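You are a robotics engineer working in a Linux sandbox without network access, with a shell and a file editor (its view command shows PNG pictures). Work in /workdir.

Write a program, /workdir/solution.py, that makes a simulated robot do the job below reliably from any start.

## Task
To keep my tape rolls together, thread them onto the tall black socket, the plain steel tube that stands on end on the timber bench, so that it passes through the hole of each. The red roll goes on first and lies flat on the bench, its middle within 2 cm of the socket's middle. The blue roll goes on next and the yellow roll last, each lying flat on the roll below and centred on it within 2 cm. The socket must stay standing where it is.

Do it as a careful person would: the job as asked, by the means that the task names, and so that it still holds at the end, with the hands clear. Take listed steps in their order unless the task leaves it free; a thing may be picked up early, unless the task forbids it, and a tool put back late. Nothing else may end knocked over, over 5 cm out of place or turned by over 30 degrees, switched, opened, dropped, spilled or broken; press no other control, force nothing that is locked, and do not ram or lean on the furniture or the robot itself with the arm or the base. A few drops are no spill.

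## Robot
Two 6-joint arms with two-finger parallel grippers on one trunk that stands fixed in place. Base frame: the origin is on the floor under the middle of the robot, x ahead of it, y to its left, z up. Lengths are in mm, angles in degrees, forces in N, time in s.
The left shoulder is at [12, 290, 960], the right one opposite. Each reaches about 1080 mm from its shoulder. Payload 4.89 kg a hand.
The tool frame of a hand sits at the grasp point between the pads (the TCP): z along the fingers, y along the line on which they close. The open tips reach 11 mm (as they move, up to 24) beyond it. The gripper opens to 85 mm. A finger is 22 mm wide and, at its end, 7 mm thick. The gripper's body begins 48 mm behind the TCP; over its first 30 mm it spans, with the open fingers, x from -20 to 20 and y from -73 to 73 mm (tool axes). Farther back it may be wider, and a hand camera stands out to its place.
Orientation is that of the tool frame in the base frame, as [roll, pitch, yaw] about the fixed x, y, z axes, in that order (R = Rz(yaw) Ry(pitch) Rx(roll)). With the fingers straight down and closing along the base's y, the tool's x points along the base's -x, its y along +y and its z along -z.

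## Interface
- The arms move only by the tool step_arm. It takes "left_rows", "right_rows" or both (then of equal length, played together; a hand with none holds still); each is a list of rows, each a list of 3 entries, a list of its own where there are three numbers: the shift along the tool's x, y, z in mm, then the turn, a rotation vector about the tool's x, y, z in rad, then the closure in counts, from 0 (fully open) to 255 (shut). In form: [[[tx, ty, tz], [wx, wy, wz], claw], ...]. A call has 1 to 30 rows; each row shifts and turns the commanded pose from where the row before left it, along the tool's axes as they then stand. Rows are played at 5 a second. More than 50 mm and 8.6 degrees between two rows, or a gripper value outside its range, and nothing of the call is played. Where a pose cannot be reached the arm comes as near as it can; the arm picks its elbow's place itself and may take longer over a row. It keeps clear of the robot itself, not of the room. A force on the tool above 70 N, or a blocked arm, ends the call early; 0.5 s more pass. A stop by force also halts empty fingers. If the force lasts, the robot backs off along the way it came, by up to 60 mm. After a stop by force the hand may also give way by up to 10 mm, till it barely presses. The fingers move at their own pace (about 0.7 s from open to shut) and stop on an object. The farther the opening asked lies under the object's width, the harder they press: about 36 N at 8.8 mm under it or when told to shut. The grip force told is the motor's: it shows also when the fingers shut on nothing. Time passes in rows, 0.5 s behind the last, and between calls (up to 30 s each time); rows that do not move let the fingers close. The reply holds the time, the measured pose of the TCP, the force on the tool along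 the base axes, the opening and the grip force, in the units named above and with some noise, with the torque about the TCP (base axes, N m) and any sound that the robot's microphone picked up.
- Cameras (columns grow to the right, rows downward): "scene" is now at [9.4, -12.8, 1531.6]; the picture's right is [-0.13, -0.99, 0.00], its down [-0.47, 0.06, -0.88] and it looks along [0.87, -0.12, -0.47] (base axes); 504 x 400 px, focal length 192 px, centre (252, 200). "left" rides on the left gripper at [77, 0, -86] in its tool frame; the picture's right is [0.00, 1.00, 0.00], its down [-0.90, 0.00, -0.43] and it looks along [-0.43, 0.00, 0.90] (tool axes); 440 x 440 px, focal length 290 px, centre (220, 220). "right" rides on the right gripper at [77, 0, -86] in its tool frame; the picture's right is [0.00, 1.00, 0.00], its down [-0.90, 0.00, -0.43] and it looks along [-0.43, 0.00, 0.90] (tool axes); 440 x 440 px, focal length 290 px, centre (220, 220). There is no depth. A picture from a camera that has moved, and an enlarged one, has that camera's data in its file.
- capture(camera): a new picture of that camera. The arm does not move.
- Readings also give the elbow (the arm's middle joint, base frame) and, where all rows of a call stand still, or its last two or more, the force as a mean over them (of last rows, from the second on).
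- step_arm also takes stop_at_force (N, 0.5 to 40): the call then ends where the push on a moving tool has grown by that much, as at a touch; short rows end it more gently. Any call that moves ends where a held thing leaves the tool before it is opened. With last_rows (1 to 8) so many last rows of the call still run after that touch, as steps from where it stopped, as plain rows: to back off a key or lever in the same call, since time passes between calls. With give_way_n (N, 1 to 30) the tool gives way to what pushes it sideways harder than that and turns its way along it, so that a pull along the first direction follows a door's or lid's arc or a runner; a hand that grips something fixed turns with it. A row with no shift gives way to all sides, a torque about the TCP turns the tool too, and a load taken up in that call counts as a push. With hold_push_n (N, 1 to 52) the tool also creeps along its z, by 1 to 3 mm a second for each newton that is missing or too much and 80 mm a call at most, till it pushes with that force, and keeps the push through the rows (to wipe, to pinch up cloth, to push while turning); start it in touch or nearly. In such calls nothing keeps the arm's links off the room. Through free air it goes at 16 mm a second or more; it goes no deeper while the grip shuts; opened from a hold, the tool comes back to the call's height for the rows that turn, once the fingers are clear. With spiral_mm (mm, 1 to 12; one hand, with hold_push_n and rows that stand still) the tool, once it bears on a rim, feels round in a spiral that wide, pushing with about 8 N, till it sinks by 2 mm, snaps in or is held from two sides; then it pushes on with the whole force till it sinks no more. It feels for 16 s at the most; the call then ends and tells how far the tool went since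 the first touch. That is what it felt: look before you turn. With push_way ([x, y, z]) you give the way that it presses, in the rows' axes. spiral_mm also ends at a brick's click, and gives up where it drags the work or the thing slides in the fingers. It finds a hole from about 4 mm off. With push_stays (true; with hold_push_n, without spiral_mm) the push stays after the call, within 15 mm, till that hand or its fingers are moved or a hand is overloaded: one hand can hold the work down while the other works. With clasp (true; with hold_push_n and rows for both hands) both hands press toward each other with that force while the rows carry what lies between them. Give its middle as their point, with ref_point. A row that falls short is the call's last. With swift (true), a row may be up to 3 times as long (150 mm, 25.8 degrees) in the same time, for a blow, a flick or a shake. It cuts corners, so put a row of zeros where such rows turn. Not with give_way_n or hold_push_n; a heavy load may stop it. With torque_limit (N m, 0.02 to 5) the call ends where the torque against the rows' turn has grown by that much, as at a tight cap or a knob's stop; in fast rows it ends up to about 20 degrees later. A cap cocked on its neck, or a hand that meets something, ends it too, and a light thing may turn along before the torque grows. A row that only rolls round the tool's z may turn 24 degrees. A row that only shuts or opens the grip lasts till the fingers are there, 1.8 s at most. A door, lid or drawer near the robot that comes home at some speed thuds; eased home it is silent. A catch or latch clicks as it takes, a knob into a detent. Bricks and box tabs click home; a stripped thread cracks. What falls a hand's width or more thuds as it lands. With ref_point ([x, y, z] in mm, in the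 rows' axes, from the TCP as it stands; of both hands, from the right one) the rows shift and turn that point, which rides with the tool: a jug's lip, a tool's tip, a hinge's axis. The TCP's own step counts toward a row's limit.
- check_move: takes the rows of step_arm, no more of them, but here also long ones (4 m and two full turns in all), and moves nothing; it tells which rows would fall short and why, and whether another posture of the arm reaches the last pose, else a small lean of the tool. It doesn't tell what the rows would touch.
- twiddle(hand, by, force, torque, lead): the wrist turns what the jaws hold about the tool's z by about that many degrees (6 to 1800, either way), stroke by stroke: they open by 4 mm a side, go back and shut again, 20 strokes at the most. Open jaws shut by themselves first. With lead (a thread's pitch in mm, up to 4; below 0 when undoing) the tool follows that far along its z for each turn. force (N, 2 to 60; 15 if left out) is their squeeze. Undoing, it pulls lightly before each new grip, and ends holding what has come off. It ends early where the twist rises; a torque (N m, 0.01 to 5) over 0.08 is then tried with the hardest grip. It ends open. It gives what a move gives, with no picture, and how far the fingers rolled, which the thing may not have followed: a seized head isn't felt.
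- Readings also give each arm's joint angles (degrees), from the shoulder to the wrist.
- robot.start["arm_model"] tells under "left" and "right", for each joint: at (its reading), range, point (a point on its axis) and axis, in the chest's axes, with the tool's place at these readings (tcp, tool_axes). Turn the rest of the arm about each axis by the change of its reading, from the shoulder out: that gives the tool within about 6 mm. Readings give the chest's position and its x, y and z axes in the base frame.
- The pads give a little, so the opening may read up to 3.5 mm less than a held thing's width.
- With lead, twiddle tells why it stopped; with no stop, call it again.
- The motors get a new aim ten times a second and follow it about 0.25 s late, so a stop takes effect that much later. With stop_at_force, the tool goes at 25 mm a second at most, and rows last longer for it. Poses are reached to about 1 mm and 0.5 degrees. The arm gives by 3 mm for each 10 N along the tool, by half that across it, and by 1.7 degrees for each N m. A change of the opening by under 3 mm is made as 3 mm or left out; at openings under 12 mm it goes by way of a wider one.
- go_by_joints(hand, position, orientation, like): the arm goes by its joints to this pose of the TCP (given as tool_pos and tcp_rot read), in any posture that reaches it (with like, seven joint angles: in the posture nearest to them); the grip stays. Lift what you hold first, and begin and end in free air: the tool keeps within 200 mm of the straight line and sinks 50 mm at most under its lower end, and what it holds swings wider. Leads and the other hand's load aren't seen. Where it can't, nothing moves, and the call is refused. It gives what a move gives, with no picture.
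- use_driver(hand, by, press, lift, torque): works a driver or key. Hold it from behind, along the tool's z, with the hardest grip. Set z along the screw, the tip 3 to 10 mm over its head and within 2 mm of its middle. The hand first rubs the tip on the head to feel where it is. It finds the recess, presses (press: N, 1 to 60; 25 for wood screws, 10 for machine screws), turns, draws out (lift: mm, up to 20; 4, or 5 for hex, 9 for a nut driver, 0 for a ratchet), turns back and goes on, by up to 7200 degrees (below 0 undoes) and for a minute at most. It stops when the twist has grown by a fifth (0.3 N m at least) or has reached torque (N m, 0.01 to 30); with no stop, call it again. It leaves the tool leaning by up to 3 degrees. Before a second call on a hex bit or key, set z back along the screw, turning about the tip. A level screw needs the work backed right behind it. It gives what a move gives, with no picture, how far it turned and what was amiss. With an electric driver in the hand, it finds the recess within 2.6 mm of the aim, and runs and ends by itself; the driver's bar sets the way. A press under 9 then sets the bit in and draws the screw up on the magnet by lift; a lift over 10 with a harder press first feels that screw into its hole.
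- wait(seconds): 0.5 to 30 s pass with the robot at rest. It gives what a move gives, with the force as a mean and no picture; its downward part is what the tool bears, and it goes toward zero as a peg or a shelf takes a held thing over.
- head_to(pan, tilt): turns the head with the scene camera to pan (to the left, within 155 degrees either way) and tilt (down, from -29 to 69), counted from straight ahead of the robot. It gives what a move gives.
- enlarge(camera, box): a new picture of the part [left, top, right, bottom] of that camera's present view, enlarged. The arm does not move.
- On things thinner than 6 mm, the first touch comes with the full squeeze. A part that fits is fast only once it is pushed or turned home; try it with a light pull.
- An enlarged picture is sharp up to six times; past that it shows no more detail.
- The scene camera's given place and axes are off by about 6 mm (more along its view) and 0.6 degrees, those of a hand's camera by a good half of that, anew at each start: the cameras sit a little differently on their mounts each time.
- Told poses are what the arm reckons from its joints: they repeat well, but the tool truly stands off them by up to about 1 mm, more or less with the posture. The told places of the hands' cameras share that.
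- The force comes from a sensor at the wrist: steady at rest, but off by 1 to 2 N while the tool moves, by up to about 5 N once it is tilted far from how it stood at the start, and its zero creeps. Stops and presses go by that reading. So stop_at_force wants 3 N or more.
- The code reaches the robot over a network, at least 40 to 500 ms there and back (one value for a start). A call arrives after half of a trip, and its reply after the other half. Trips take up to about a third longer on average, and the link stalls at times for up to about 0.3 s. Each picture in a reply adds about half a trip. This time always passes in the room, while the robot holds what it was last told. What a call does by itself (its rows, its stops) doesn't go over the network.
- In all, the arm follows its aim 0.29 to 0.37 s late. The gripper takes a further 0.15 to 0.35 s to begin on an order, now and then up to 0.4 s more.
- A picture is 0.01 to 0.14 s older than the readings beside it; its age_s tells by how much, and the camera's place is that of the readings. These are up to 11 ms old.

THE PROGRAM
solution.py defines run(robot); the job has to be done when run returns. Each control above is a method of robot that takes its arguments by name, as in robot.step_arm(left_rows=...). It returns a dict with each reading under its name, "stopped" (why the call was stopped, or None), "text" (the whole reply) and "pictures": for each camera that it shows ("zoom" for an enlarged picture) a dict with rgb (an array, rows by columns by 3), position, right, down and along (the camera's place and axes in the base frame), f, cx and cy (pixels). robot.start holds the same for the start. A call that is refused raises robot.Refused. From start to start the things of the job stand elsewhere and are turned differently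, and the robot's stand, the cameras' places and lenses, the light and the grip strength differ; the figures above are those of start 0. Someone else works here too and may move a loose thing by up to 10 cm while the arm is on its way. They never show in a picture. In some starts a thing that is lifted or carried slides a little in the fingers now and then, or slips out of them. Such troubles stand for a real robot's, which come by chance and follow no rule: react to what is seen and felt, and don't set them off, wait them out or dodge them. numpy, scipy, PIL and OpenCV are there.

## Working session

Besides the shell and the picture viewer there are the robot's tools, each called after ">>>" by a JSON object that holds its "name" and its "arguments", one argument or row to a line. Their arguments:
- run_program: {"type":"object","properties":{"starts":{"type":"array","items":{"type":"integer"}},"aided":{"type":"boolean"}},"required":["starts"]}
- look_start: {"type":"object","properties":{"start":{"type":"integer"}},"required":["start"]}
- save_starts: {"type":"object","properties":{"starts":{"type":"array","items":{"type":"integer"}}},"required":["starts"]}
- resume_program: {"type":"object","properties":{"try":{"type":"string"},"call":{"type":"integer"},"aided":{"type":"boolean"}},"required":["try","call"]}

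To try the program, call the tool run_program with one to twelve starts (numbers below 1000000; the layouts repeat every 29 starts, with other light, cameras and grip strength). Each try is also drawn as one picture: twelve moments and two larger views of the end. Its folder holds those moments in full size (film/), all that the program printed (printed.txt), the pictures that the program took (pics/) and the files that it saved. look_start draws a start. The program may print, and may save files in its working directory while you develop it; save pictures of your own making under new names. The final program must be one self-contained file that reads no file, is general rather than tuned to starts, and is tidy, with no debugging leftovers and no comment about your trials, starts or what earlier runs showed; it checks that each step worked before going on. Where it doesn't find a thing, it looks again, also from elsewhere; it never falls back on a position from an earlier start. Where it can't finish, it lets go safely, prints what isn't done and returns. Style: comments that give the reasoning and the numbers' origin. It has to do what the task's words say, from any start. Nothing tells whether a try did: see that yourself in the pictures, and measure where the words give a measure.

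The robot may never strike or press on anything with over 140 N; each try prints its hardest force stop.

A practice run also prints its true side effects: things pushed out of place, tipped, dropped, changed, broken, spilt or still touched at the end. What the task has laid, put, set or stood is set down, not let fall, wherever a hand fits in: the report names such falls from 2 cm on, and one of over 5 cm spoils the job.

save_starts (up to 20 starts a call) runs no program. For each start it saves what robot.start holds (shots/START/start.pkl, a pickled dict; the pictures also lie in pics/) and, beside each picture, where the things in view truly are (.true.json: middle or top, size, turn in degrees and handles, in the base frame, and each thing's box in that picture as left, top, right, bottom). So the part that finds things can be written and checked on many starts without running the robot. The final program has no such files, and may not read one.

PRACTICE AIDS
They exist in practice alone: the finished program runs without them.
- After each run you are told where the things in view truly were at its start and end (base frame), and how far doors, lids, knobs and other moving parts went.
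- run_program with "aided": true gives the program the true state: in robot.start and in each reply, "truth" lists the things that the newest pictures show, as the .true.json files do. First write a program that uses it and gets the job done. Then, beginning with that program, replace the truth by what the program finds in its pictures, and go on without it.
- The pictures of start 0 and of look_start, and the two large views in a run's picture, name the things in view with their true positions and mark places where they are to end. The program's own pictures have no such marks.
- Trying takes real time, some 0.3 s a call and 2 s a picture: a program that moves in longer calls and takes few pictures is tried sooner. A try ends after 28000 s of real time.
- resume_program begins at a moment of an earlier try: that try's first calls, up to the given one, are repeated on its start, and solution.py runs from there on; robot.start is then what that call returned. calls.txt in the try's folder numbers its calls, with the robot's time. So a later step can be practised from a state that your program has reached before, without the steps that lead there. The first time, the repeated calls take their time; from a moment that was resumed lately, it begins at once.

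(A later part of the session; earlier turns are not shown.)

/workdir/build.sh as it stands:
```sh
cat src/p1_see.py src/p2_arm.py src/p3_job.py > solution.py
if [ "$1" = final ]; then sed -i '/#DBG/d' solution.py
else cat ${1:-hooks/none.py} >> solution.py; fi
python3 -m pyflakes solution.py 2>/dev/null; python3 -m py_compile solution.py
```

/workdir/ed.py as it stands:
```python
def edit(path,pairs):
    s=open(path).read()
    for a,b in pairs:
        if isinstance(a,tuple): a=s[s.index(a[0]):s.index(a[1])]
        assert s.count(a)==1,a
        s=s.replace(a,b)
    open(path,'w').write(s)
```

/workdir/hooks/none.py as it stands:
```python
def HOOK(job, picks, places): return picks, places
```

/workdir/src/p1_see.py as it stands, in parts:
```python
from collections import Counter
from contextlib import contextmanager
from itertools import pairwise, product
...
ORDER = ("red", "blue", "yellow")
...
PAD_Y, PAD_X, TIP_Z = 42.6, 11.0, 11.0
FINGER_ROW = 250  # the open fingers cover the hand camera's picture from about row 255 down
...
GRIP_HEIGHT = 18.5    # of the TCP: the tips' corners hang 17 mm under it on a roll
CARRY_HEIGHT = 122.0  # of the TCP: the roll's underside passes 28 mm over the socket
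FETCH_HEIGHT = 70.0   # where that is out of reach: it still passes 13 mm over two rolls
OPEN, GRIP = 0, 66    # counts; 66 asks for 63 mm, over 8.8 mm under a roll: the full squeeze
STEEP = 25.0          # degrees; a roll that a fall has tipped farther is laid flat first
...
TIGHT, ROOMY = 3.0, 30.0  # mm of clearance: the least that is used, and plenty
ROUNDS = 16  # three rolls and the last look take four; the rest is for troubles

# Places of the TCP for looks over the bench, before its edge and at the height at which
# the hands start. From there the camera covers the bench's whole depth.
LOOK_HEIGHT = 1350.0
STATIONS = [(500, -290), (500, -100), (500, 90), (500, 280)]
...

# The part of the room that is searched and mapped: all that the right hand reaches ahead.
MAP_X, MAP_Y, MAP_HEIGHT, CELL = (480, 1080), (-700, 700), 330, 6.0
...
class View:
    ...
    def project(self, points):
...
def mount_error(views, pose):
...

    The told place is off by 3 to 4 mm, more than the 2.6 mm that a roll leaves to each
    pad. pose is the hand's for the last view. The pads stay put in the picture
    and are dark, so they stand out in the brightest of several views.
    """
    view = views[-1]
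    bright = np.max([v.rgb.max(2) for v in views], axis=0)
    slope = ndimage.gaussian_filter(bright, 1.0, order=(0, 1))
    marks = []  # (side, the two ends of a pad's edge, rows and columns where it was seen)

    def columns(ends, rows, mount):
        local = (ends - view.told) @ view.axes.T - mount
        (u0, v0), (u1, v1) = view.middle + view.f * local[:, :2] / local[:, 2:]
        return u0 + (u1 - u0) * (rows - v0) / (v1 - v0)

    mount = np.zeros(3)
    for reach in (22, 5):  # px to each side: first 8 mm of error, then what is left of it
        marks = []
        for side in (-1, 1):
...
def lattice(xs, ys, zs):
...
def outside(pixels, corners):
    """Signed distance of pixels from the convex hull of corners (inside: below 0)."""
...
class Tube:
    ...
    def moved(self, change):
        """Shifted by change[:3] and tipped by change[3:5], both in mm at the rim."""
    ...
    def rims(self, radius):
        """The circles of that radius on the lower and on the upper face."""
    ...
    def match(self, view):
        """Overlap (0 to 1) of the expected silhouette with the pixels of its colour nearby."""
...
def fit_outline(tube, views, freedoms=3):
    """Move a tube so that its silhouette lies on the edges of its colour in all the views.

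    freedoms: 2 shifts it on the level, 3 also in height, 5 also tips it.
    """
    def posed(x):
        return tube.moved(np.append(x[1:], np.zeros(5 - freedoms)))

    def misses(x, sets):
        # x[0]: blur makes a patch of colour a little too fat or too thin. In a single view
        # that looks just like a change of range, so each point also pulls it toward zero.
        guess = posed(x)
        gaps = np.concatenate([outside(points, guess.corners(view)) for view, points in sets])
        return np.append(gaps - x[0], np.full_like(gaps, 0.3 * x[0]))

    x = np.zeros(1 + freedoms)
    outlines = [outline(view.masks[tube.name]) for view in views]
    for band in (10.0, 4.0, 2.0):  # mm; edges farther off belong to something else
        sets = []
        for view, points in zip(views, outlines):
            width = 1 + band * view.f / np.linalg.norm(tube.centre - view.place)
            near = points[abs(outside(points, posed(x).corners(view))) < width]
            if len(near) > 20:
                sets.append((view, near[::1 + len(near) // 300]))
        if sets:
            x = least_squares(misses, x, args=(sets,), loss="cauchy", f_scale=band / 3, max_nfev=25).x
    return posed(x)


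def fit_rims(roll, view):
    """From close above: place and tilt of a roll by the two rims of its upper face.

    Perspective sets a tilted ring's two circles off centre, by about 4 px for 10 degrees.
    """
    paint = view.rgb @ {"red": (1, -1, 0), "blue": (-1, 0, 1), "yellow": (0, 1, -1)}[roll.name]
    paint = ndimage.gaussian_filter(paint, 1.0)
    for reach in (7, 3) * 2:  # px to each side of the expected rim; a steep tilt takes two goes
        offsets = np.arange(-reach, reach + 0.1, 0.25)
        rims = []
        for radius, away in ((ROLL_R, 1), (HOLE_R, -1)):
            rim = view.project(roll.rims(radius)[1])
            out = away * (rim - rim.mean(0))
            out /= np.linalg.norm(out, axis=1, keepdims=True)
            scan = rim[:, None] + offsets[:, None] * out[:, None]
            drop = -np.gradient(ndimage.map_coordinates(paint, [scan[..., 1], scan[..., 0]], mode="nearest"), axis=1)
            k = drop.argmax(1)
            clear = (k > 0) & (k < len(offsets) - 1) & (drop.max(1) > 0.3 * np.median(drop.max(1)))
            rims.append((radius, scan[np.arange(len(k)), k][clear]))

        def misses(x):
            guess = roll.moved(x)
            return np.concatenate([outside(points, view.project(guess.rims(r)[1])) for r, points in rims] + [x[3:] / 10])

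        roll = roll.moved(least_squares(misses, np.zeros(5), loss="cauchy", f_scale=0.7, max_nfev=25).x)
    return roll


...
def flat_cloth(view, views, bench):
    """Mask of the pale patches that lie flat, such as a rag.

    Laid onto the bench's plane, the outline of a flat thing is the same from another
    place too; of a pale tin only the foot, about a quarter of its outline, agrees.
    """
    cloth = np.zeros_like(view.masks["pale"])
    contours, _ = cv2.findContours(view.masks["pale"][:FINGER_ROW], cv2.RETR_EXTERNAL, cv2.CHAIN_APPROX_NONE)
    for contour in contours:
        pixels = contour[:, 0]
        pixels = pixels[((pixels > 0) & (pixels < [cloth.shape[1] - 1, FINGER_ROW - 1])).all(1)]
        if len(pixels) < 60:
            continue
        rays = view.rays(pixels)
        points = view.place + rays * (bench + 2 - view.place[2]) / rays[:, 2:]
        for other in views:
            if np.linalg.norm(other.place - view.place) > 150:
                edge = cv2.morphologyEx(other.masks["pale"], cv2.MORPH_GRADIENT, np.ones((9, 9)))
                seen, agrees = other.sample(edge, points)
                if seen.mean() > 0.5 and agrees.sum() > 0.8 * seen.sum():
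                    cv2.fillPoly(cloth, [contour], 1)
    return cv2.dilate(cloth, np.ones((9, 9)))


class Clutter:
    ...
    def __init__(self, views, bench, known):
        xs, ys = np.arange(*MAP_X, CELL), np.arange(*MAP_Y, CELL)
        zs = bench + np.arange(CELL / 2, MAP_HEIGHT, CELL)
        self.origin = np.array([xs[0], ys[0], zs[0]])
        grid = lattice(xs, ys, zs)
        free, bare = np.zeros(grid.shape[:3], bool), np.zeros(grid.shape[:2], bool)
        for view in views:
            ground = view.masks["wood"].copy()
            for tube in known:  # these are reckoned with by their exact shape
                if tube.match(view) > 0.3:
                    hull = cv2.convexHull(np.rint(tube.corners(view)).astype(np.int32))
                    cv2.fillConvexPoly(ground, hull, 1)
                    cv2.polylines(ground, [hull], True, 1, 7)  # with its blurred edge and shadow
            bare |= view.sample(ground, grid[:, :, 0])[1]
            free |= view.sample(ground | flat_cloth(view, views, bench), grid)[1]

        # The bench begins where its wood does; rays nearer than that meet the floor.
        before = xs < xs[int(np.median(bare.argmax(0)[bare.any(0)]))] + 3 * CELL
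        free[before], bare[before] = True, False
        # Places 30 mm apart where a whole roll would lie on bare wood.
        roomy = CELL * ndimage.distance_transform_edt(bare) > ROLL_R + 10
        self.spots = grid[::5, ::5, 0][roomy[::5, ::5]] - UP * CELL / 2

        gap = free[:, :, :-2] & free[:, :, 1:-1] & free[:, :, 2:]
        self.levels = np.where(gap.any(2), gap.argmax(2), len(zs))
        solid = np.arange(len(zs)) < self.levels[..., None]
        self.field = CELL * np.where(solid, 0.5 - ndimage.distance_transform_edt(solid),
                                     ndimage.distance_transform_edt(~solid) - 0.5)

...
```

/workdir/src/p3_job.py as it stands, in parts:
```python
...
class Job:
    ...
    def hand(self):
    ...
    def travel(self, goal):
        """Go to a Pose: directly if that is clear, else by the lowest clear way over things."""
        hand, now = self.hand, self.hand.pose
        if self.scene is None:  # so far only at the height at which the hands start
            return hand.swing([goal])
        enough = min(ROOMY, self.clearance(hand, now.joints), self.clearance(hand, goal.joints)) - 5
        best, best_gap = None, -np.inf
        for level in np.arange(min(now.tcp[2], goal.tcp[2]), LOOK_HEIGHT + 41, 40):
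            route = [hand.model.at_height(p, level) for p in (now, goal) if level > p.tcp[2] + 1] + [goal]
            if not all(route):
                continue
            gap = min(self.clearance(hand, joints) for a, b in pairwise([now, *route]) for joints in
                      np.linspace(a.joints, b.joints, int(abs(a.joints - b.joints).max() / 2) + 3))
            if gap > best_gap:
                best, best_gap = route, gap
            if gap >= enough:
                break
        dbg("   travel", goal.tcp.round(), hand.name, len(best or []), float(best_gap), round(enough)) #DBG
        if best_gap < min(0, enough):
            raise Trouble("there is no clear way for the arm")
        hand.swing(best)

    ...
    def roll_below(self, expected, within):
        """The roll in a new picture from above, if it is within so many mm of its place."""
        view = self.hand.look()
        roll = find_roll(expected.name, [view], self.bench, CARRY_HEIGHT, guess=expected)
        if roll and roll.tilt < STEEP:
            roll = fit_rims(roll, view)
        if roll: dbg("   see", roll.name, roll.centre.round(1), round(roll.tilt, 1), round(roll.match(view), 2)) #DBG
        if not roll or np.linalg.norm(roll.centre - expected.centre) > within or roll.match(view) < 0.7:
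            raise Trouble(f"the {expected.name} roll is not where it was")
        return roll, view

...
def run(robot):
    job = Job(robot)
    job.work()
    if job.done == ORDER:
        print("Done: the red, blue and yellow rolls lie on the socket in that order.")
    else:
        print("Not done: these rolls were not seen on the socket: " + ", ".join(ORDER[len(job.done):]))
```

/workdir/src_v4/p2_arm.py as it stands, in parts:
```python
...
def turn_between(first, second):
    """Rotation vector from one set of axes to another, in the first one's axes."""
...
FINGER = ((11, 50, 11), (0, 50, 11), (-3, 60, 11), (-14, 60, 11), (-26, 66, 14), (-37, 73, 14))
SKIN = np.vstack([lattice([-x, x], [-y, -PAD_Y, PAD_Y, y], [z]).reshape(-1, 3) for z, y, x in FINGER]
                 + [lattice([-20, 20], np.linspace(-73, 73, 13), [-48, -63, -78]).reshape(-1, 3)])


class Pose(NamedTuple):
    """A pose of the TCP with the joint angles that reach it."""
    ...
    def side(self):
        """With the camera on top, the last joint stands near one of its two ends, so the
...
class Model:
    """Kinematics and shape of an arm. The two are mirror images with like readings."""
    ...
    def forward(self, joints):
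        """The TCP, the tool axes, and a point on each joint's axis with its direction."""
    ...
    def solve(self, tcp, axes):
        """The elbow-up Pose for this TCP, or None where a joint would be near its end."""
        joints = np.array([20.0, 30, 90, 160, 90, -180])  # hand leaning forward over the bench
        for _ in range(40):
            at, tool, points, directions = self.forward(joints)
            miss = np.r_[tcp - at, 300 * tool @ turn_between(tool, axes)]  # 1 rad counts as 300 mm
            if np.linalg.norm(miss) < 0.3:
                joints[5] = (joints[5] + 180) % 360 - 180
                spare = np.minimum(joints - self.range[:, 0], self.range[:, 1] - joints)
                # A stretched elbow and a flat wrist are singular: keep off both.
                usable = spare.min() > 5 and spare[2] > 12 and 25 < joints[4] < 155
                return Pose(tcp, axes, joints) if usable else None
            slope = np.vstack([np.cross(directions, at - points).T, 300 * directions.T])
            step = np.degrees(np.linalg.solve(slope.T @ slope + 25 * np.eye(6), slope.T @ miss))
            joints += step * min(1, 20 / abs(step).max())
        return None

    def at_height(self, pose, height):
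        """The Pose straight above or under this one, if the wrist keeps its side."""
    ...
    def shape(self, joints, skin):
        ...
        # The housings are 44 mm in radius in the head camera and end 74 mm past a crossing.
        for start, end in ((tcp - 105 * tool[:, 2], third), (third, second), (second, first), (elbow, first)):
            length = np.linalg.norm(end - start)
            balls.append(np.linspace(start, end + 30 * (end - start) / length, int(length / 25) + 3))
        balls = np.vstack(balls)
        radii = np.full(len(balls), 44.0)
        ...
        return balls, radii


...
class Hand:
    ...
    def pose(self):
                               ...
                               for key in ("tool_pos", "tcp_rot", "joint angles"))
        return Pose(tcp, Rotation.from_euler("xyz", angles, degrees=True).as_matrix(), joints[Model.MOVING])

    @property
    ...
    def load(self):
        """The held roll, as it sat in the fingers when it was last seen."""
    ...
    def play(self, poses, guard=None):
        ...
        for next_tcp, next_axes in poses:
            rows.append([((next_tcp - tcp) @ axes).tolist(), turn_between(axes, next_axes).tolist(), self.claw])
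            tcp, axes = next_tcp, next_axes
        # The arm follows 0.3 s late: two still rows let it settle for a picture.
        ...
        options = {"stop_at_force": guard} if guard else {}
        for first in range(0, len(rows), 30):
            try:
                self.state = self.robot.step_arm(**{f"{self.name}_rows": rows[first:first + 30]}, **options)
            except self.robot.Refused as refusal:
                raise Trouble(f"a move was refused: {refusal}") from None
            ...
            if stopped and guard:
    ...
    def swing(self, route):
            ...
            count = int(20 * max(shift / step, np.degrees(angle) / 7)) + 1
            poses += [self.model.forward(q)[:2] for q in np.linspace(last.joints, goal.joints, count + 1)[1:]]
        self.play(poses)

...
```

```bash
cd /workdir && cp -r src src_v5 && python3 - <<'EOF'
from ed import edit
edit('src/p1_see.py',[
("from collections import Counter\n", '''"""Thread the red, the blue and the yellow tape roll onto the upright socket.

Before each roll a hand camera looks along the bench. The rolls and the socket are fitted
to those pictures as round bodies; all else that is not bare wood is mapped as an obstacle.
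A leaning hand takes the roll across its outside, centres the hole over the socket by sight,
lowers the roll until it bears, and only then opens. Each step is checked by picture, jaw
opening or force. One that fails leads to a fresh look, and so does the end of the job.

Lengths are in mm and angles in degrees, in the base frame unless said otherwise.
"""
from collections import Counter
'''),
("CARRY_HEIGHT = 122.0  # of the TCP: the roll's underside passes 28 mm over the socket\nFETCH_HEIGHT = 70.0   # where that is out of reach: it still passes 13 mm over two rolls\n",
 "CARRY_HEIGHT = 122.0  # of the TCP: the roll's underside passes 28 mm over the socket\nFETCH_HEIGHT = 70.0   # where that is out of reach; it still passes 13 mm over two rolls\n"),
("ROUNDS = 16  # three rolls and the last look take four; the rest is for troubles", "ROUNDS = 20  # three rolls and the last look take four; the rest is for troubles"),
('''# Places of the TCP for looks over the bench, before its edge and at the height at which
# the hands start. From there the camera covers the bench's whole depth.
''','''# Places of the right TCP (the left one's are mirrored) for looks over the bench: before
# its edge and at the height at which the hands start. From there the camera covers the
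# bench's whole depth. The idle hand waits far out on its own side.
'''),
("# The part of the room that is searched and mapped: all that the right hand reaches ahead.", "# The part of the room that is searched and mapped: what the hands reach ahead."),
('''    marks = []  # (side, the two ends of a pad's edge, rows and columns where it was seen)

''','''
'''),
("        marks = []\n        for side", "        marks = []  # (the two ends of a pad's edge, the rows and columns where it is seen)\n        for side"),
('''            x = least_squares(misses, x, args=(sets,), loss="cauchy", f_scale=band / 3, max_nfev=25).x
''','''            x = least_squares(misses, x, args=(sets,), loss="cauchy", f_scale=band / 3,
                              max_nfev=25).x
'''),
('''            drop = -np.gradient(ndimage.map_coordinates(paint, [scan[..., 1], scan[..., 0]], mode="nearest"), axis=1)
''','''            profile = ndimage.map_coordinates(paint, [scan[..., 1], scan[..., 0]], mode="nearest")
            drop = -np.gradient(profile, axis=1)
'''),
('''            return np.concatenate([outside(points, view.project(guess.rims(r)[1])) for r, points in rims] + [x[3:] / 10])

        roll = roll.moved(least_squares(misses, np.zeros(5), loss="cauchy", f_scale=0.7, max_nfev=25).x)
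''','''            gaps = [outside(points, view.project(guess.rims(r)[1])) for r, points in rims]
            return np.concatenate([*gaps, x[3:] / 10])  # the last keeps the tilt from wandering

        fit = least_squares(misses, np.zeros(5), loss="cauchy", f_scale=0.7, max_nfev=25)
        roll = roll.moved(fit.x)
'''),
('''    contours, _ = cv2.findContours(view.masks["pale"][:FINGER_ROW], cv2.RETR_EXTERNAL, cv2.CHAIN_APPROX_NONE)
''','''    contours, _ = cv2.findContours(view.masks["pale"][:FINGER_ROW], cv2.RETR_EXTERNAL,
                                   cv2.CHAIN_APPROX_NONE)
'''),
('''        gap = free[:, :, :-2] & free[:, :, 1:-1] & free[:, :, 2:]
        self.levels = np.where(gap.any(2), gap.argmax(2), len(zs))
        solid = np.arange(len(zs)) < self.levels[..., None]
''','''        # A thing ends at the first three free cells over each other.
        gap = free[:, :, :-2] & free[:, :, 1:-1] & free[:, :, 2:]
        levels = np.where(gap.any(2), gap.argmax(2), len(zs))
        solid = np.arange(len(zs)) < levels[..., None]
'''),
])
edit('src/p2_arm.py',[
('''SKIN = np.vstack([lattice([-x, x], [-y, -PAD_Y, PAD_Y, y], [z]).reshape(-1, 3) for z, y, x in FINGER]
                 + [lattice([-20, 20], np.linspace(-73, 73, 13), [-48, -63, -78]).reshape(-1, 3)])
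''','''SKIN = np.vstack([part.reshape(-1, 3) for part in (
    *(lattice([-x, x], [-y, -PAD_Y, PAD_Y, y], [z]) for z, y, x in FINGER),
    lattice([-20, 20], np.linspace(-73, 73, 13), [-48, -63, -78]))])
'''),
('''            miss = np.r_[tcp - at, 300 * tool @ turn_between(tool, axes)]  # 1 rad counts as 300 mm
''','''            miss = np.r_[tcp - at, 300 * tool @ turn_between(tool, axes)]  # 1 rad counts as 300 mm
'''),
('''        for start, end in ((tcp - 105 * tool[:, 2], third), (third, second), (second, first), (elbow, first)):
            length = np.linalg.norm(end - start)
            balls.append(np.linspace(start, end + 30 * (end - start) / length, int(length / 25) + 3))
''','''        for start, end in (*pairwise([tcp - 105 * tool[:, 2], third, second, first]), (elbow, first)):
            length = np.linalg.norm(end - start)
            beyond = end + 30 * (end - start) / length
            balls.append(np.linspace(start, beyond, int(length / 25) + 3))
'''.replace("        for start, end in (*pairwise([tcp - 105 * tool[:, 2], third, second, first]), (elbow, first)):\n",
            "        wrist = pairwise([tcp - 105 * tool[:, 2], third, second, first])\n        for start, end in (*wrist, (elbow, first)):\n")),
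('''        return Pose(tcp, Rotation.from_euler("xyz", angles, degrees=True).as_matrix(), joints[Model.MOVING])
''','''        axes = Rotation.from_euler("xyz", angles, degrees=True).as_matrix()
        return Pose(tcp, axes, joints[Model.MOVING])
'''),
('''            rows.append([((next_tcp - tcp) @ axes).tolist(), turn_between(axes, next_axes).tolist(), self.claw])
''','''            shift, twist = (next_tcp - tcp) @ axes, turn_between(axes, next_axes)
            rows.append([shift.tolist(), twist.tolist(), self.claw])
'''),
('''        for first in range(0, len(rows), 30):
            try:
                self.state = self.robot.step_arm(**{f"{self.name}_rows": rows[first:first + 30]}, **options)
''','''        for first in range(0, len(rows), 30):  # a call takes 30 rows at most
            options[f"{self.name}_rows"] = rows[first:first + 30]
            try:
                self.state = self.robot.step_arm(**options)
'''),
('''            poses += [self.model.forward(q)[:2] for q in np.linspace(last.joints, goal.joints, count + 1)[1:]]
''','''            steps = np.linspace(last.joints, goal.joints, count + 1)[1:]
            poses += [self.model.forward(q)[:2] for q in steps]
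'''),
])
edit('src/p3_job.py',[
('''            route = [hand.model.at_height(p, level) for p in (now, goal) if level > p.tcp[2] + 1] + [goal]
''','''            route = [hand.model.at_height(p, level) for p in (now, goal) if level > p.tcp[2] + 1]
            route.append(goal)
'''),
('''        if not roll or np.linalg.norm(roll.centre - expected.centre) > within or roll.match(view) < 0.7:
''','''        there = roll and np.linalg.norm(roll.centre - expected.centre) < within
        if not there or roll.match(view) < 0.7:
'''),
('''        print("Not done: these rolls were not seen on the socket: " + ", ".join(ORDER[len(job.done):]))
''','''        print("Not done: not seen lying on the socket:", ", ".join(ORDER[len(job.done):]))
'''),
])
EOF
awk 'length>100 && !/#DBG/ {print FILENAME": "FNR": "length": "$0}' src/*.py
```

```text
(no output)
```

```bash
cd /workdir && cat /tmp/bash_jobs.1000/c74ccb67638f/stdout /tmp/bash_jobs.1000/c74ccb67638f/stderr; python3 - <<'EOF'
import pickle,numpy as np
A={(r[0],r[1]):r for r in pickle.load(open('v/base.pkl','rb'))}; B=pickle.load(open('v/new2.pkl','rb'))
n=0
for r in B:
    b=A.get((r[0],r[1]))
    if r[4] or (b and (b[3]!=r[3] or any(np.linalg.norm(b[5][k][:3]-r[5][k][:3])>4.5 for k in r[5] if k in b[5]))): print(r[:5],b and b[3:5])
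    if r[3]!=list(('red','blue','yellow')[:len(r[3])]): print('order',r[:5])
print(len(B))
EOF
```

```text
009_start13 087_r ['red', 'blue']  [] {'yellow': [669, -42, 1082, 0], 'red': [851, -16, 1081, 0], 'blue': [856, -16, 1101, 4], 'socket': [851, -16, 1109, 0]}
010_start11 066_r ['red', 'blue']  [] {'yellow': [627, 29, 1081, 0], 'red': [820, 38, 1080, 0], 'blue': [823, 39, 1098, 5], 'socket': [820, 38, 1108, 0]}
010_start19 089_r ['red', 'blue']  [] {'yellow': [650, -35, 1080, 0], 'red': [876, 4, 1080, 0], 'blue': [879, 3, 1100, 4], 'socket': [876, 4, 1108, 0]}
010_start19 110_r ['red', 'blue']  [] {'yellow': [642, -44, 1080, 0], 'red': [876, 4, 1080, 0], 'blue': [879, 3, 1100, 4], 'socket': [876, 4, 1108, 0]}
010_start21 063_r ['red', 'blue']  [] {'yellow': [628, 61, 1080, 0], 'red': [766, -15, 1080, 0], 'blue': [768, -15, 1099, 5], 'socket': [766, -15, 1108, 0]}
014_start37 067_r ['red', 'blue']  [] {'yellow': [633, 1, 1079, 0], 'red': [809, 35, 1078, 0], 'blue': [811, 35, 1095, 9], 'socket': [809, 35, 1106, 0]}
020_start13 271_r ['red', 'blue']  [] {'yellow': [848, -21, 1141, 32], 'red': [851, -16, 1080, 0], 'blue': [851, -16, 1099, 0], 'socket': [851, -16, 1108, 0]}
020_start13 293_l ['red', 'blue']  [] {'yellow': [847, -18, 1142, 33], 'red': [851, -16, 1080, 0], 'blue': [851, -16, 1099, 0], 'socket': [851, -16, 1108, 0]}
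020_start13 312_l ['red', 'blue']  [] {'yellow': [847, -18, 1142, 33], 'red': [851, -16, 1080, 0], 'blue': [851, -16, 1099, 0], 'socket': [851, -16, 1108, 0]}
020_start13 335_r ['red', 'blue']  [] {'yellow': [848, -21, 1141, 33], 'red': [851, -16, 1080, 0], 'blue': [851, -16, 1099, 0], 'socket': [851, -16, 1108, 0]}
021_start14 028_r []  [] {'red': [735, 190, 1109, 90], 'blue': [818, -69, 1078, 0], 'yellow': [698, 51, 1079, 0], 'socket': [805, 26, 1107, 0]}
021_start14 042_l []  [] {'red': [736, 190, 1108, 90], 'blue': [818, -69, 1078, 0], 'yellow': [698, 52, 1078, 0], 'socket': [803, 26, 1107, 0]}
023_start0 171_r ['red', 'blue']  [] {'yellow': [734, -17, 1141, 39], 'red': [747, -19, 1079, 0], 'blue': [747, -19, 1098, 0], 'socket': [747, -19, 1107, 0]}
023_start0 195_l ['red', 'blue']  [] {'yellow': [733, -17, 1139, 41], 'red': [747, -19, 1079, 0], 'blue': [747, -19, 1098, 0], 'socket': [747, -19, 1107, 0]}
023_start0 216_l ['red', 'blue']  [] {'yellow': [733, -17, 1139, 41], 'red': [747, -19, 1079, 0], 'blue': [747, -19, 1098, 0], 'socket': [747, -19, 1107, 0]}
023_start21 124_r ['red', 'blue']  [] {'yellow': [631, -15, 1081, 0], 'red': [766, -15, 1080, 0], 'blue': [769, -15, 1100, 6], 'socket': [766, -15, 1108, 0]}
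023_start8 134_r ['red', 'blue']  [] {'yellow': [803, 39, 1144, 44], 'red': [814, 37, 1081, 0], 'blue': [814, 37, 1100, 0], 'socket': [814, 37, 1109, 0]}
497 surveys

real	10m49.564s
user	21m8.416s
sys	0m6.593s
497
```

```bash
cd /workdir && sh build.sh final && grep -n -i "dbg\|HOOK\|open(\|stage\|trial" solution.py; wc -l solution.py; sed -n 1,60p solution.py; sed -n '/the bench as last seen/,$p' solution.py
```

```text
1107 solution.py
"""Thread the red, the blue and the yellow tape roll onto the upright socket.

Before each roll a hand camera looks along the bench. The rolls and the socket are fitted
to those pictures as round bodies; all else that is not bare wood is mapped as an obstacle.
A leaning hand takes the roll across its outside, centres the hole over the socket by sight,
lowers the roll until it bears, and only then opens. Each step is checked by picture, jaw
opening or force. One that fails leads to a fresh look, and so does the end of the job.

Lengths are in mm and angles in degrees, in the base frame unless said otherwise.
"""
from collections import Counter
from contextlib import contextmanager
from itertools import pairwise, product
from typing import NamedTuple

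import cv2
import numpy as np
from scipy import ndimage
from scipy.optimize import least_squares
from scipy.spatial.transform import Rotation

ORDER = ("red", "blue", "yellow")
UP = np.array([0.0, 0.0, 1.0])

# Sizes of the things in mm, as measured on them.
ROLL_R, HOLE_R, ROLL_H = 39.6, 23.7, 19.0
SOCKET_R, SOCKET_H = 15.5, 75.0

# The hand, from its data sheet (tool axes, mm): the open pads' inner faces, their
# half width, and how far the tips reach beyond the TCP.
PAD_Y, PAD_X, TIP_Z = 42.6, 11.0, 11.0
FINGER_ROW = 250  # the open fingers cover the hand camera's picture from about row 255 down

# The grip. An upright hand would bring its palm (48 mm behind the TCP) down on the
# socket. Leaning by 46 degrees, with the TCP 3 mm short of the roll's middle, the
# palm's edge stays 24 mm from that middle, and the wrist 45 mm above the bench.
LEAN, SETBACK = 46.0, 3.0
LEANS = (LEAN, 28.0, 10.0)  # the steeper ones only fetch a roll from close behind something tall
GRIP_HEIGHT = 18.5    # of the TCP: the tips' corners hang 17 mm under it on a roll
CARRY_HEIGHT = 122.0  # of the TCP: the roll's underside passes 28 mm over the socket
FETCH_HEIGHT = 70.0   # where that is out of reach; it still passes 13 mm over two rolls
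OPEN, GRIP = 0, 66    # counts; 66 asks for 63 mm, over 8.8 mm under a roll: the full squeeze
STEEP = 25.0          # degrees; a roll that a fall has tipped farther is laid flat first
TOUCH = 4.0           # N; the moving sensor is off by up to 2 N
TIGHT, ROOMY = 3.0, 30.0  # mm of clearance: the least that is used, and plenty
ROUNDS = 20  # three rolls and the last look take four; the rest is for troubles

# Places of the right TCP (the left one's are mirrored) for looks over the bench: before
# its edge and at the height at which the hands start. From there the camera covers the
# bench's whole depth. The idle hand waits far out on its own side.
LOOK_HEIGHT = 1350.0
STATIONS = [(500, -290), (500, -100), (500, 90), (500, 280)]
SPARE_STATIONS = [(440, -460), (420, -200), (540, 0), (400, 190), (420, 380)]
PARKING = (380, -700)

# The part of the room that is searched and mapped: what the hands reach ahead.
MAP_X, MAP_Y, MAP_HEIGHT, CELL = (480, 1080), (-700, 700), 330, 6.0


# ---------------------------------------------------------------- pictures
# ---------------------------------------------------------------- the bench as last seen

class Scene:
    """What a set of views shows: the socket, the rolls on it, the loose ones, the clutter.

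    earlier holds the things by name as this job last saw them. A roll that has slipped may
    half cover one of them; then these tell where to look, and the new views must agree.
    """

    def __init__(self, views, bench, earlier):
        self.bench, self.socket, self.stack = bench, None, []
        flat = {name: find_roll(name, views, bench, guess=earlier.get(name)) for name in ORDER}
        rolls = [roll for name in ORDER if (roll := find_tipped(name, views, bench, flat[name]))]
        for roll in sorted(rolls, key=lambda roll: roll.centre[2]):
            if roll.tilt < STEEP and (socket := socket_at(roll.centre, views, bench)):
                self.socket = socket
                self.stack = self.rolls_under(roll, views) + [roll]
            elif roll.tilt >= STEEP and (socket := earlier.get("socket")):
                # Caught on the socket's top, a roll hangs by 28 degrees or more. It hides
                # that top, but shows that the socket still stands where it was last seen.
                if roll.distance(socket.centre + UP * SOCKET_H / 2) < SOCKET_R:
                    self.socket = socket
                    self.stack = self.rolls_under(roll, views)
        self.socket = self.socket or find_socket(views, bench)
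        if not self.socket and "socket" in earlier:
            self.socket = socket_at(earlier["socket"].centre, views, bench)
        stacked = [roll.name for roll in self.stack]
        self.loose = {roll.name: roll for roll in rolls if roll.name not in stacked}
        self.clutter = Clutter(views, bench, self.things)

    def seat(self, level):
        """The middle of a roll that lies on the socket with so many under it."""
        return np.append(self.socket.centre[:2], self.bench + (level + 0.5) * ROLL_H)

    def rolls_under(self, top, views):
        """Those rolls due before the top one that show under it, each as a band of colour."""
        # A roll may sit 8 mm off the socket's middle, which shifts its band up or down.
        heights = np.outer([-3, 0, 3, 6], UP)[:, None]
        rolls = []
        for level, name in enumerate(ORDER[:ORDER.index(top.name)]):
            middle, share = self.seat(level), 0.0
            for view in views:
                facing = np.degrees(np.arctan2(*(view.place - middle)[1::-1]))
                band = middle + ROLL_R * np.array([heading(facing + a) for a in range(-50, 51, 10)])
                share += view.sample(view.masks[name], band + heights)[1].any(0).mean()
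            if share > 0.5:  # half a band in all the views together
                rolls.append(Tube(name, middle))
        return rolls

    @property
    def things(self):
        return [*self.loose.values(), *self.stack, *([self.socket] if self.socket else [])]

    @property
    def missing(self):
        seen = [thing.name for thing in self.things]
        return [name for name in ("socket", *ORDER) if name not in seen]

    def distance(self, points, but=()):
        gaps = [thing.distance(points) for thing in self.things if thing not in but]
        return np.min([self.clutter.distance(points), *gaps], axis=0)


# ---------------------------------------------------------------- the job

class Way(NamedTuple):
    """What has to stay the same while a roll is held, so that it stays level."""
    hand: Hand
    side: float
    lean: float


class Hold(NamedTuple):
    """How a hand can hold a roll at some place: its clearance, its Pose, the Pose above."""
    gap: float
    low: Pose
    high: Pose


class Job:
    def __init__(self, robot):
        self.hands = [Hand(robot, "right"), Hand(robot, "left")]  # at work, and parked
        self.scene = self.bench = self.way = None
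        self.done = ()  # the rolls last seen on the socket, as far as they are in order
        self.seen = {}  # each thing by its name, where it was last seen
        self.setbacks = Counter()  # Troubles by (done, Way)
        self.ceiling = 0.0  # the height from which the hand last went straight down

    @property
    def hand(self):
        return self.hands[0]

    # ---- planning

    def clearance(self, hand, joints, but=()):
        """The least gap between an arm, with what it carries, and the things on the bench."""
        balls, radii = hand.shape(joints)
        return (self.scene.distance(balls, but) - radii).min()

    def holds(self, middle, but=(), leans=LEANS, axis=UP, height=CARRY_HEIGHT):
        """The roomiest Hold on a roll at this place, for each Way that has room there."""
        best, worth = {}, {}
        for hand, lean, azimuth in product(self.hands, leans, range(-90, 91, 5)):
            axes = leaning(azimuth, lean)
            if abs(axes[:, 1] @ axis) > 0.18:  # 10 degrees off square a roll is 81 mm wide
                continue
            tcp = middle - SETBACK * heading(azimuth) + UP * (GRIP_HEIGHT - ROLL_H / 2)
            low = hand.model.solve(tcp, axes)
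            high = low and hand.model.at_height(low, self.bench + height)
            if not high:
                continue
            way, gap = Way(hand, low.side, lean), self.clearance(hand, low.joints, but)
            # Beyond ROOMY more room is worth nothing; then a nearly straight wrist reaches best.
            value = min(gap, ROOMY) - 0.05 * abs(abs(low.joints[5]) - 162)
            if gap >= TIGHT and value > worth.get(way, -np.inf):
                worth[way], best[way] = value, Hold(gap, low, high)
        return best

    def picks(self, roll, gone=()):
        """The Holds on a loose roll, with the things in gone left out of account."""
        if roll.tilt < STEEP:
            return self.holds(roll.centre, [roll, *gone])
        # A steep roll is taken deeper, right at its middle. Going from one end of the
        # leans to the other then tips it by 36 degrees, even from standing on its rim.
        return self.holds(roll.centre - UP * ROLL_H / 2, [roll, *gone], LEANS[::2], roll.axis)

    def best_way(self, *ends):
        """The Way with the most room at all of these ends; None if none serves them all."""
        def worth(way):
            # Changing hands or turning the wrist over pays only where room is short, or
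            # where a Way fails again and again.
            gap = min(ROOMY / 2, *(end[way].gap for end in ends))
            gap -= 4 * max(0, self.setbacks[self.done, way] - 2)
            return gap - 5 * (way.hand is not self.hand) - (way.side > 0) - (way.lean != LEAN)

        ways = [way for way in ends[0] if all(way in end for end in ends)]
        return max(ways, key=worth, default=None)

    def travel(self, goal):
        """Go to a Pose: directly if that is clear, else by the lowest clear way over things."""
        hand, now = self.hand, self.hand.pose
        if self.scene is None:  # so far only at the height at which the hands start
            return hand.swing([goal])
        enough = min(ROOMY, self.clearance(hand, now.joints), self.clearance(hand, goal.joints)) - 5
        best, best_gap = None, -np.inf
        for level in np.arange(min(now.tcp[2], goal.tcp[2]), LOOK_HEIGHT + 41, 40):
            route = [hand.model.at_height(p, level) for p in (now, goal) if level > p.tcp[2] + 1]
            route.append(goal)
            if not all(route):
                continue
            gap = min(self.clearance(hand, joints) for a, b in pairwise([now, *route]) for joints in
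                      np.linspace(a.joints, b.joints, int(abs(a.joints - b.joints).max() / 2) + 3))
            if gap > best_gap:
                best, best_gap = route, gap
            if gap >= enough:
                break
        if best_gap < min(0, enough):
            raise Trouble("there is no clear way for the arm")
        hand.swing(best)

    def hover(self, hold):
        self.travel(hold.high)
        self.ceiling = hold.high.tcp[2]

    def rise(self):
        """Straight back up to where the hand hovered, at 75 mm a second."""
        tcp = self.hand.pose.tcp
        if tcp[2] < self.ceiling - 5:
            self.hand.line(np.append(tcp[:2], self.ceiling), step=15)

    def turn_wrist(self, side):
        """The last joint goes the long way round, high up and before the bench."""
        hand = self.hand
        if self.scene and hand.pose.side != side:
            self.travel(hand.station(*STATIONS[1], side=-side))
            hand.swing([hand.station(*STATIONS[1], side=side)])

    def withdraw(self):
        self.turn_wrist(-1)
        self.travel(self.hand.station(*STATIONS[0]))

    def change_hands(self):
        self.withdraw()
        self.hand.swing([self.hand.station(*PARKING)])
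        self.hands.reverse()
        self.hand.swing([self.hand.station(*STATIONS[0])])

    # ---- looking

    def look_from(self, stations):
        """Views from these places; a hand's first ones also show how its camera sits."""
        hand, views = self.hand, []
        self.turn_wrist(-1)
        for x, y in stations[::-1] if hand.pose.tcp[1] * hand.inward > 0 else stations:
            self.travel(hand.station(x, y))
            views.append(hand.look())
        if hand.mount is None:
            mount, agreement = mount_error(views, hand.pose)
            if agreement < 0.7:
                raise Trouble("the fingers don't show clearly in the hand camera")
            hand.mount = mount
            for view in views:
                view.correct(mount)
        return views

    def take_stock(self, views):
        """Make a new Scene of the views. Gives what is amiss in it, or None."""
        self.bench = self.bench or bench_height(views)
        if not self.bench:
            return "no roll is to be seen"
        scene = self.scene = Scene(views, self.bench, self.seen)
        self.seen.update({thing.name: thing for thing in scene.things})
        stack = tuple(roll.name for roll in scene.stack)
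        if scene.missing:
            return "not found: " + ", ".join(scene.missing)
        if stack != ORDER[:len(stack)]:
            return "the rolls on the socket are out of order: " + ", ".join(stack)
        if stack and abs(scene.stack[-1].centre - scene.seat(len(stack) - 1))[2] > ROLL_H / 2:
            return f"the {stack[-1]} roll does not lie at its height on the socket"
        self.done = stack
        return None

    def roll_below(self, expected, within):
        """The roll in a new picture from above, if it is within so many mm of its place."""
        view = self.hand.look()
        roll = find_roll(expected.name, [view], self.bench, CARRY_HEIGHT, guess=expected)
        if roll and roll.tilt < STEEP:
            roll = fit_rims(roll, view)
        there = roll and np.linalg.norm(roll.centre - expected.centre) < within
        if not there or roll.match(view) < 0.7:
            raise Trouble(f"the {expected.name} roll is not where it was")
        return roll, view

    # ---- handling

    def pick(self, roll, way, hold):
        """Take the roll across its outside, checking its place twice on the way down."""
        hand, offset, self.way = way.hand, hold.low.tcp - roll.centre, way
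        if hand is not self.hand:
            self.change_hands()
        if hand.mount is None:
            self.look_from(STATIONS)
        self.turn_wrist(way.side)
        self.hover(hold)
        # A survey is right to 5 mm; a roll farther off has been moved and needs a new plan.
        seen, _ = self.roll_below(roll, within=12)
        if hand.feel(seen.centre + offset + UP * 35):  # the tips 17 mm over the roll
            raise Trouble(f"something is in the way over the {roll.name} roll")
        seen, _ = self.roll_below(seen, within=8)
        aim = seen.centre + offset
        hand.line(np.append(aim[:2], hand.pose.tcp[2] - 8))
        if hand.feel(aim):
            if hand.pose.tcp[2] > aim[2] + 7:
                raise Trouble(f"a finger came down on something at the {roll.name} roll")
            hand.line(hand.pose.tcp + UP * 3)  # the tips are on the bench, and grow as they shut
        hand.jaws(GRIP)
        if not hand.roll_between_pads:
            raise Trouble(f"the fingers missed the {roll.name} roll")
        seen, _ = self.roll_below(Tube(roll.name, hand.pose.tcp - offset, seen.axis), within=7)
        hand.carries(seen)
        del self.scene.loose[roll.name]
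        self.rise()

    def set_down(self, floor):
        """Lower the held roll until it bears at the height floor, then let go and rise."""
        hand = self.hand
        for _ in range(4):
            # The floor is known to about 4 mm; if no touch is felt, each round goes deeper.
            touched = hand.feel(hand.pose.tcp - UP * (max(0, hand.load.bottom - floor) + 6))
            # The roll may have slid in the fingers, so its height is taken from a picture.
            roll = fit_outline(hand.load, [hand.look()])
            if touched and roll.bottom < floor + 8:
                hand.jaws(OPEN)
                self.rise()
                return roll
            if touched:
                hand.line(hand.pose.tcp + UP * 3)
        raise Trouble(f"the {hand.held.name} roll does not come down")

    def thread(self, hold):
        """Bring the held roll's hole over the socket by sight, and lower it along it."""
        hand, scene = self.hand, self.scene
        self.hover(hold)
        top = Tube("socket top", scene.socket.centre + UP * SOCKET_H / 2)
        for _ in range(4):
            # One picture shows both, so the camera's and the arm's errors cancel.
            roll, view = self.roll_below(hand.load, within=15)
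            hand.carries(roll)
            top = fit_outline(top, [view], freedoms=2)
            if top.match(view) < 0.6:
                raise Trouble("the socket is not where it was")
            if roll.tilt > 10:  # at 10 degrees the hole has narrowed by 4 mm
                raise Trouble(f"the {roll.name} roll hangs askew in the fingers")
            # Staying 1.5 mm short gives the palm that much more room behind the socket.
            forward = np.cross(UP, hand.pose.axes[:, 1])
            miss = (top.centre - roll.centre - 1.5 * forward) * [1, 1, 0]
            if np.linalg.norm(miss) < 1.5:
                scene.stack.append(self.set_down(self.bench + len(scene.stack) * ROLL_H))
                return
            hand.line(hand.pose.tcp + miss)
        raise Trouble("the hole does not come over the socket")

    def set_aside(self, onward=None):
        """Put the held roll on a roomy patch of bare bench nearby.

        With onward, the Holds at its goal, only where one of those ways can take it again.
        """
        hand, scene = self.hand, self.scene
        spots = scene.clutter.spots + UP * ROLL_H / 2
        room = scene.distance(spots)
        # 130 mm around the middle leave room for the open hand beside its neighbours.
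        worth = np.minimum(room, 130) - 0.15 * np.linalg.norm(spots - hand.pose.tcp, axis=1)
        # Let go at under 76 degrees, where its middle is past its edge, a roll settles flat.
        limit = min(hand.load.tilt + 3, 65)
        for k in np.argsort(-worth)[:40]:
            holds = self.holds(spots[k]) if room[k] > ROLL_R + 10 else {}
            tilts = {way: tilt_of(hold.low.axes @ hand.held.axis) for way, hold in holds.items()
                     if way.hand is hand and way.side == hand.pose.side}
            way = min(tilts, key=tilts.get, default=None)
            if way and tilts[way] < limit and (onward is None or self.best_way(holds, onward)):
                self.hover(holds[way])
                roll = self.set_down(self.bench)
                scene.loose[roll.name] = roll
                return
        raise Trouble("there is no free place to put the roll down")

    def advance(self):
        """Thread the next roll, or else shift the roll that keeps this from being done.

        False if no hand has room for either.
        """
        scene = self.scene
        roll, seat = scene.loose[ORDER[len(scene.stack)]], scene.seat(len(scene.stack))

        def ends(*gone):
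            but = [roll, scene.socket, *scene.stack, *gone]
            free = scene.distance(seat[None], but)[0] > ROLL_R + TIGHT
            return self.picks(roll, gone), self.holds(seat, but, [LEAN]) if free else {}

        picks, places = ends()
        if roll.tilt < STEEP:
            if way := self.best_way(picks, places):
                self.pick(roll, way, picks[way])
                self.thread(places[way])
                return True
            picks = picks or self.holds(roll.centre, [roll], height=FETCH_HEIGHT)
        if picks and places:  # the roll is steep, or no one Way serves both ends
            way = self.best_way(picks)
            self.pick(roll, way, picks[way])
            self.set_aside(onward=places)
            return True
        for other in scene.loose.values():
            if other is not roll and all(ends(other)) and (picks := self.picks(other)):
                way = self.best_way(picks)
                self.pick(other, way, picks[way])
                self.set_aside()
                return True
        return False

    def look_and_act(self):
        """Look along the bench and take the next step. Gives what prevents that, or None.

        Where a thing isn't seen, or unseen space leaves no room, more views are added:
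        from further places, then with the other hand.
        """
        views = []
        for number, stations in enumerate((STATIONS, SPARE_STATIONS) * 2):
            if number == 2:
                self.change_hands()
            views += self.look_from(stations)
            amiss = self.take_stock(views)
            if not amiss and (self.done == ORDER or self.advance()):
                return None
        return amiss or f"no hand has room for the {ORDER[len(self.done)]} roll"

    def free_hand(self):
        """After a Trouble: put down what is held, open, and rise."""
        hand = self.hand
        with attempt():
            if hand.held:
                self.rise()
                self.set_aside()
        with attempt():
            if hand.held:  # as a last resort, straight down until it bears on something
                hand.feel(hand.pose.tcp - UP * (hand.load.bottom - self.bench + 6))
        with attempt():
            hand.jaws(OPEN)
            self.rise()

    def work(self):
        """Thread roll after roll, each after a fresh look, until all are seen in place."""
        with attempt():
            self.hands[1].swing([self.hands[1].station(*PARKING)])
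        dead_ends = 0
        for _ in range(ROUNDS):
            try:
                if amiss := self.look_and_act():
                    print(amiss)
                    dead_ends += 1  # once may be someone moving a thing between two views
            except Trouble as trouble:
                print(trouble)
                self.setbacks[self.done, self.way] += 1
                self.free_hand()
            if self.done == ORDER or dead_ends == 2:
                break
        with attempt():
            self.withdraw()


def run(robot):
    job = Job(robot)
    job.work()
    if job.done == ORDER:
        print("Done: the red, blue and yellow rolls lie on the socket in that order.")
    else:
        print("Not done: not seen lying on the socket:", ", ".join(ORDER[len(job.done):]))
```

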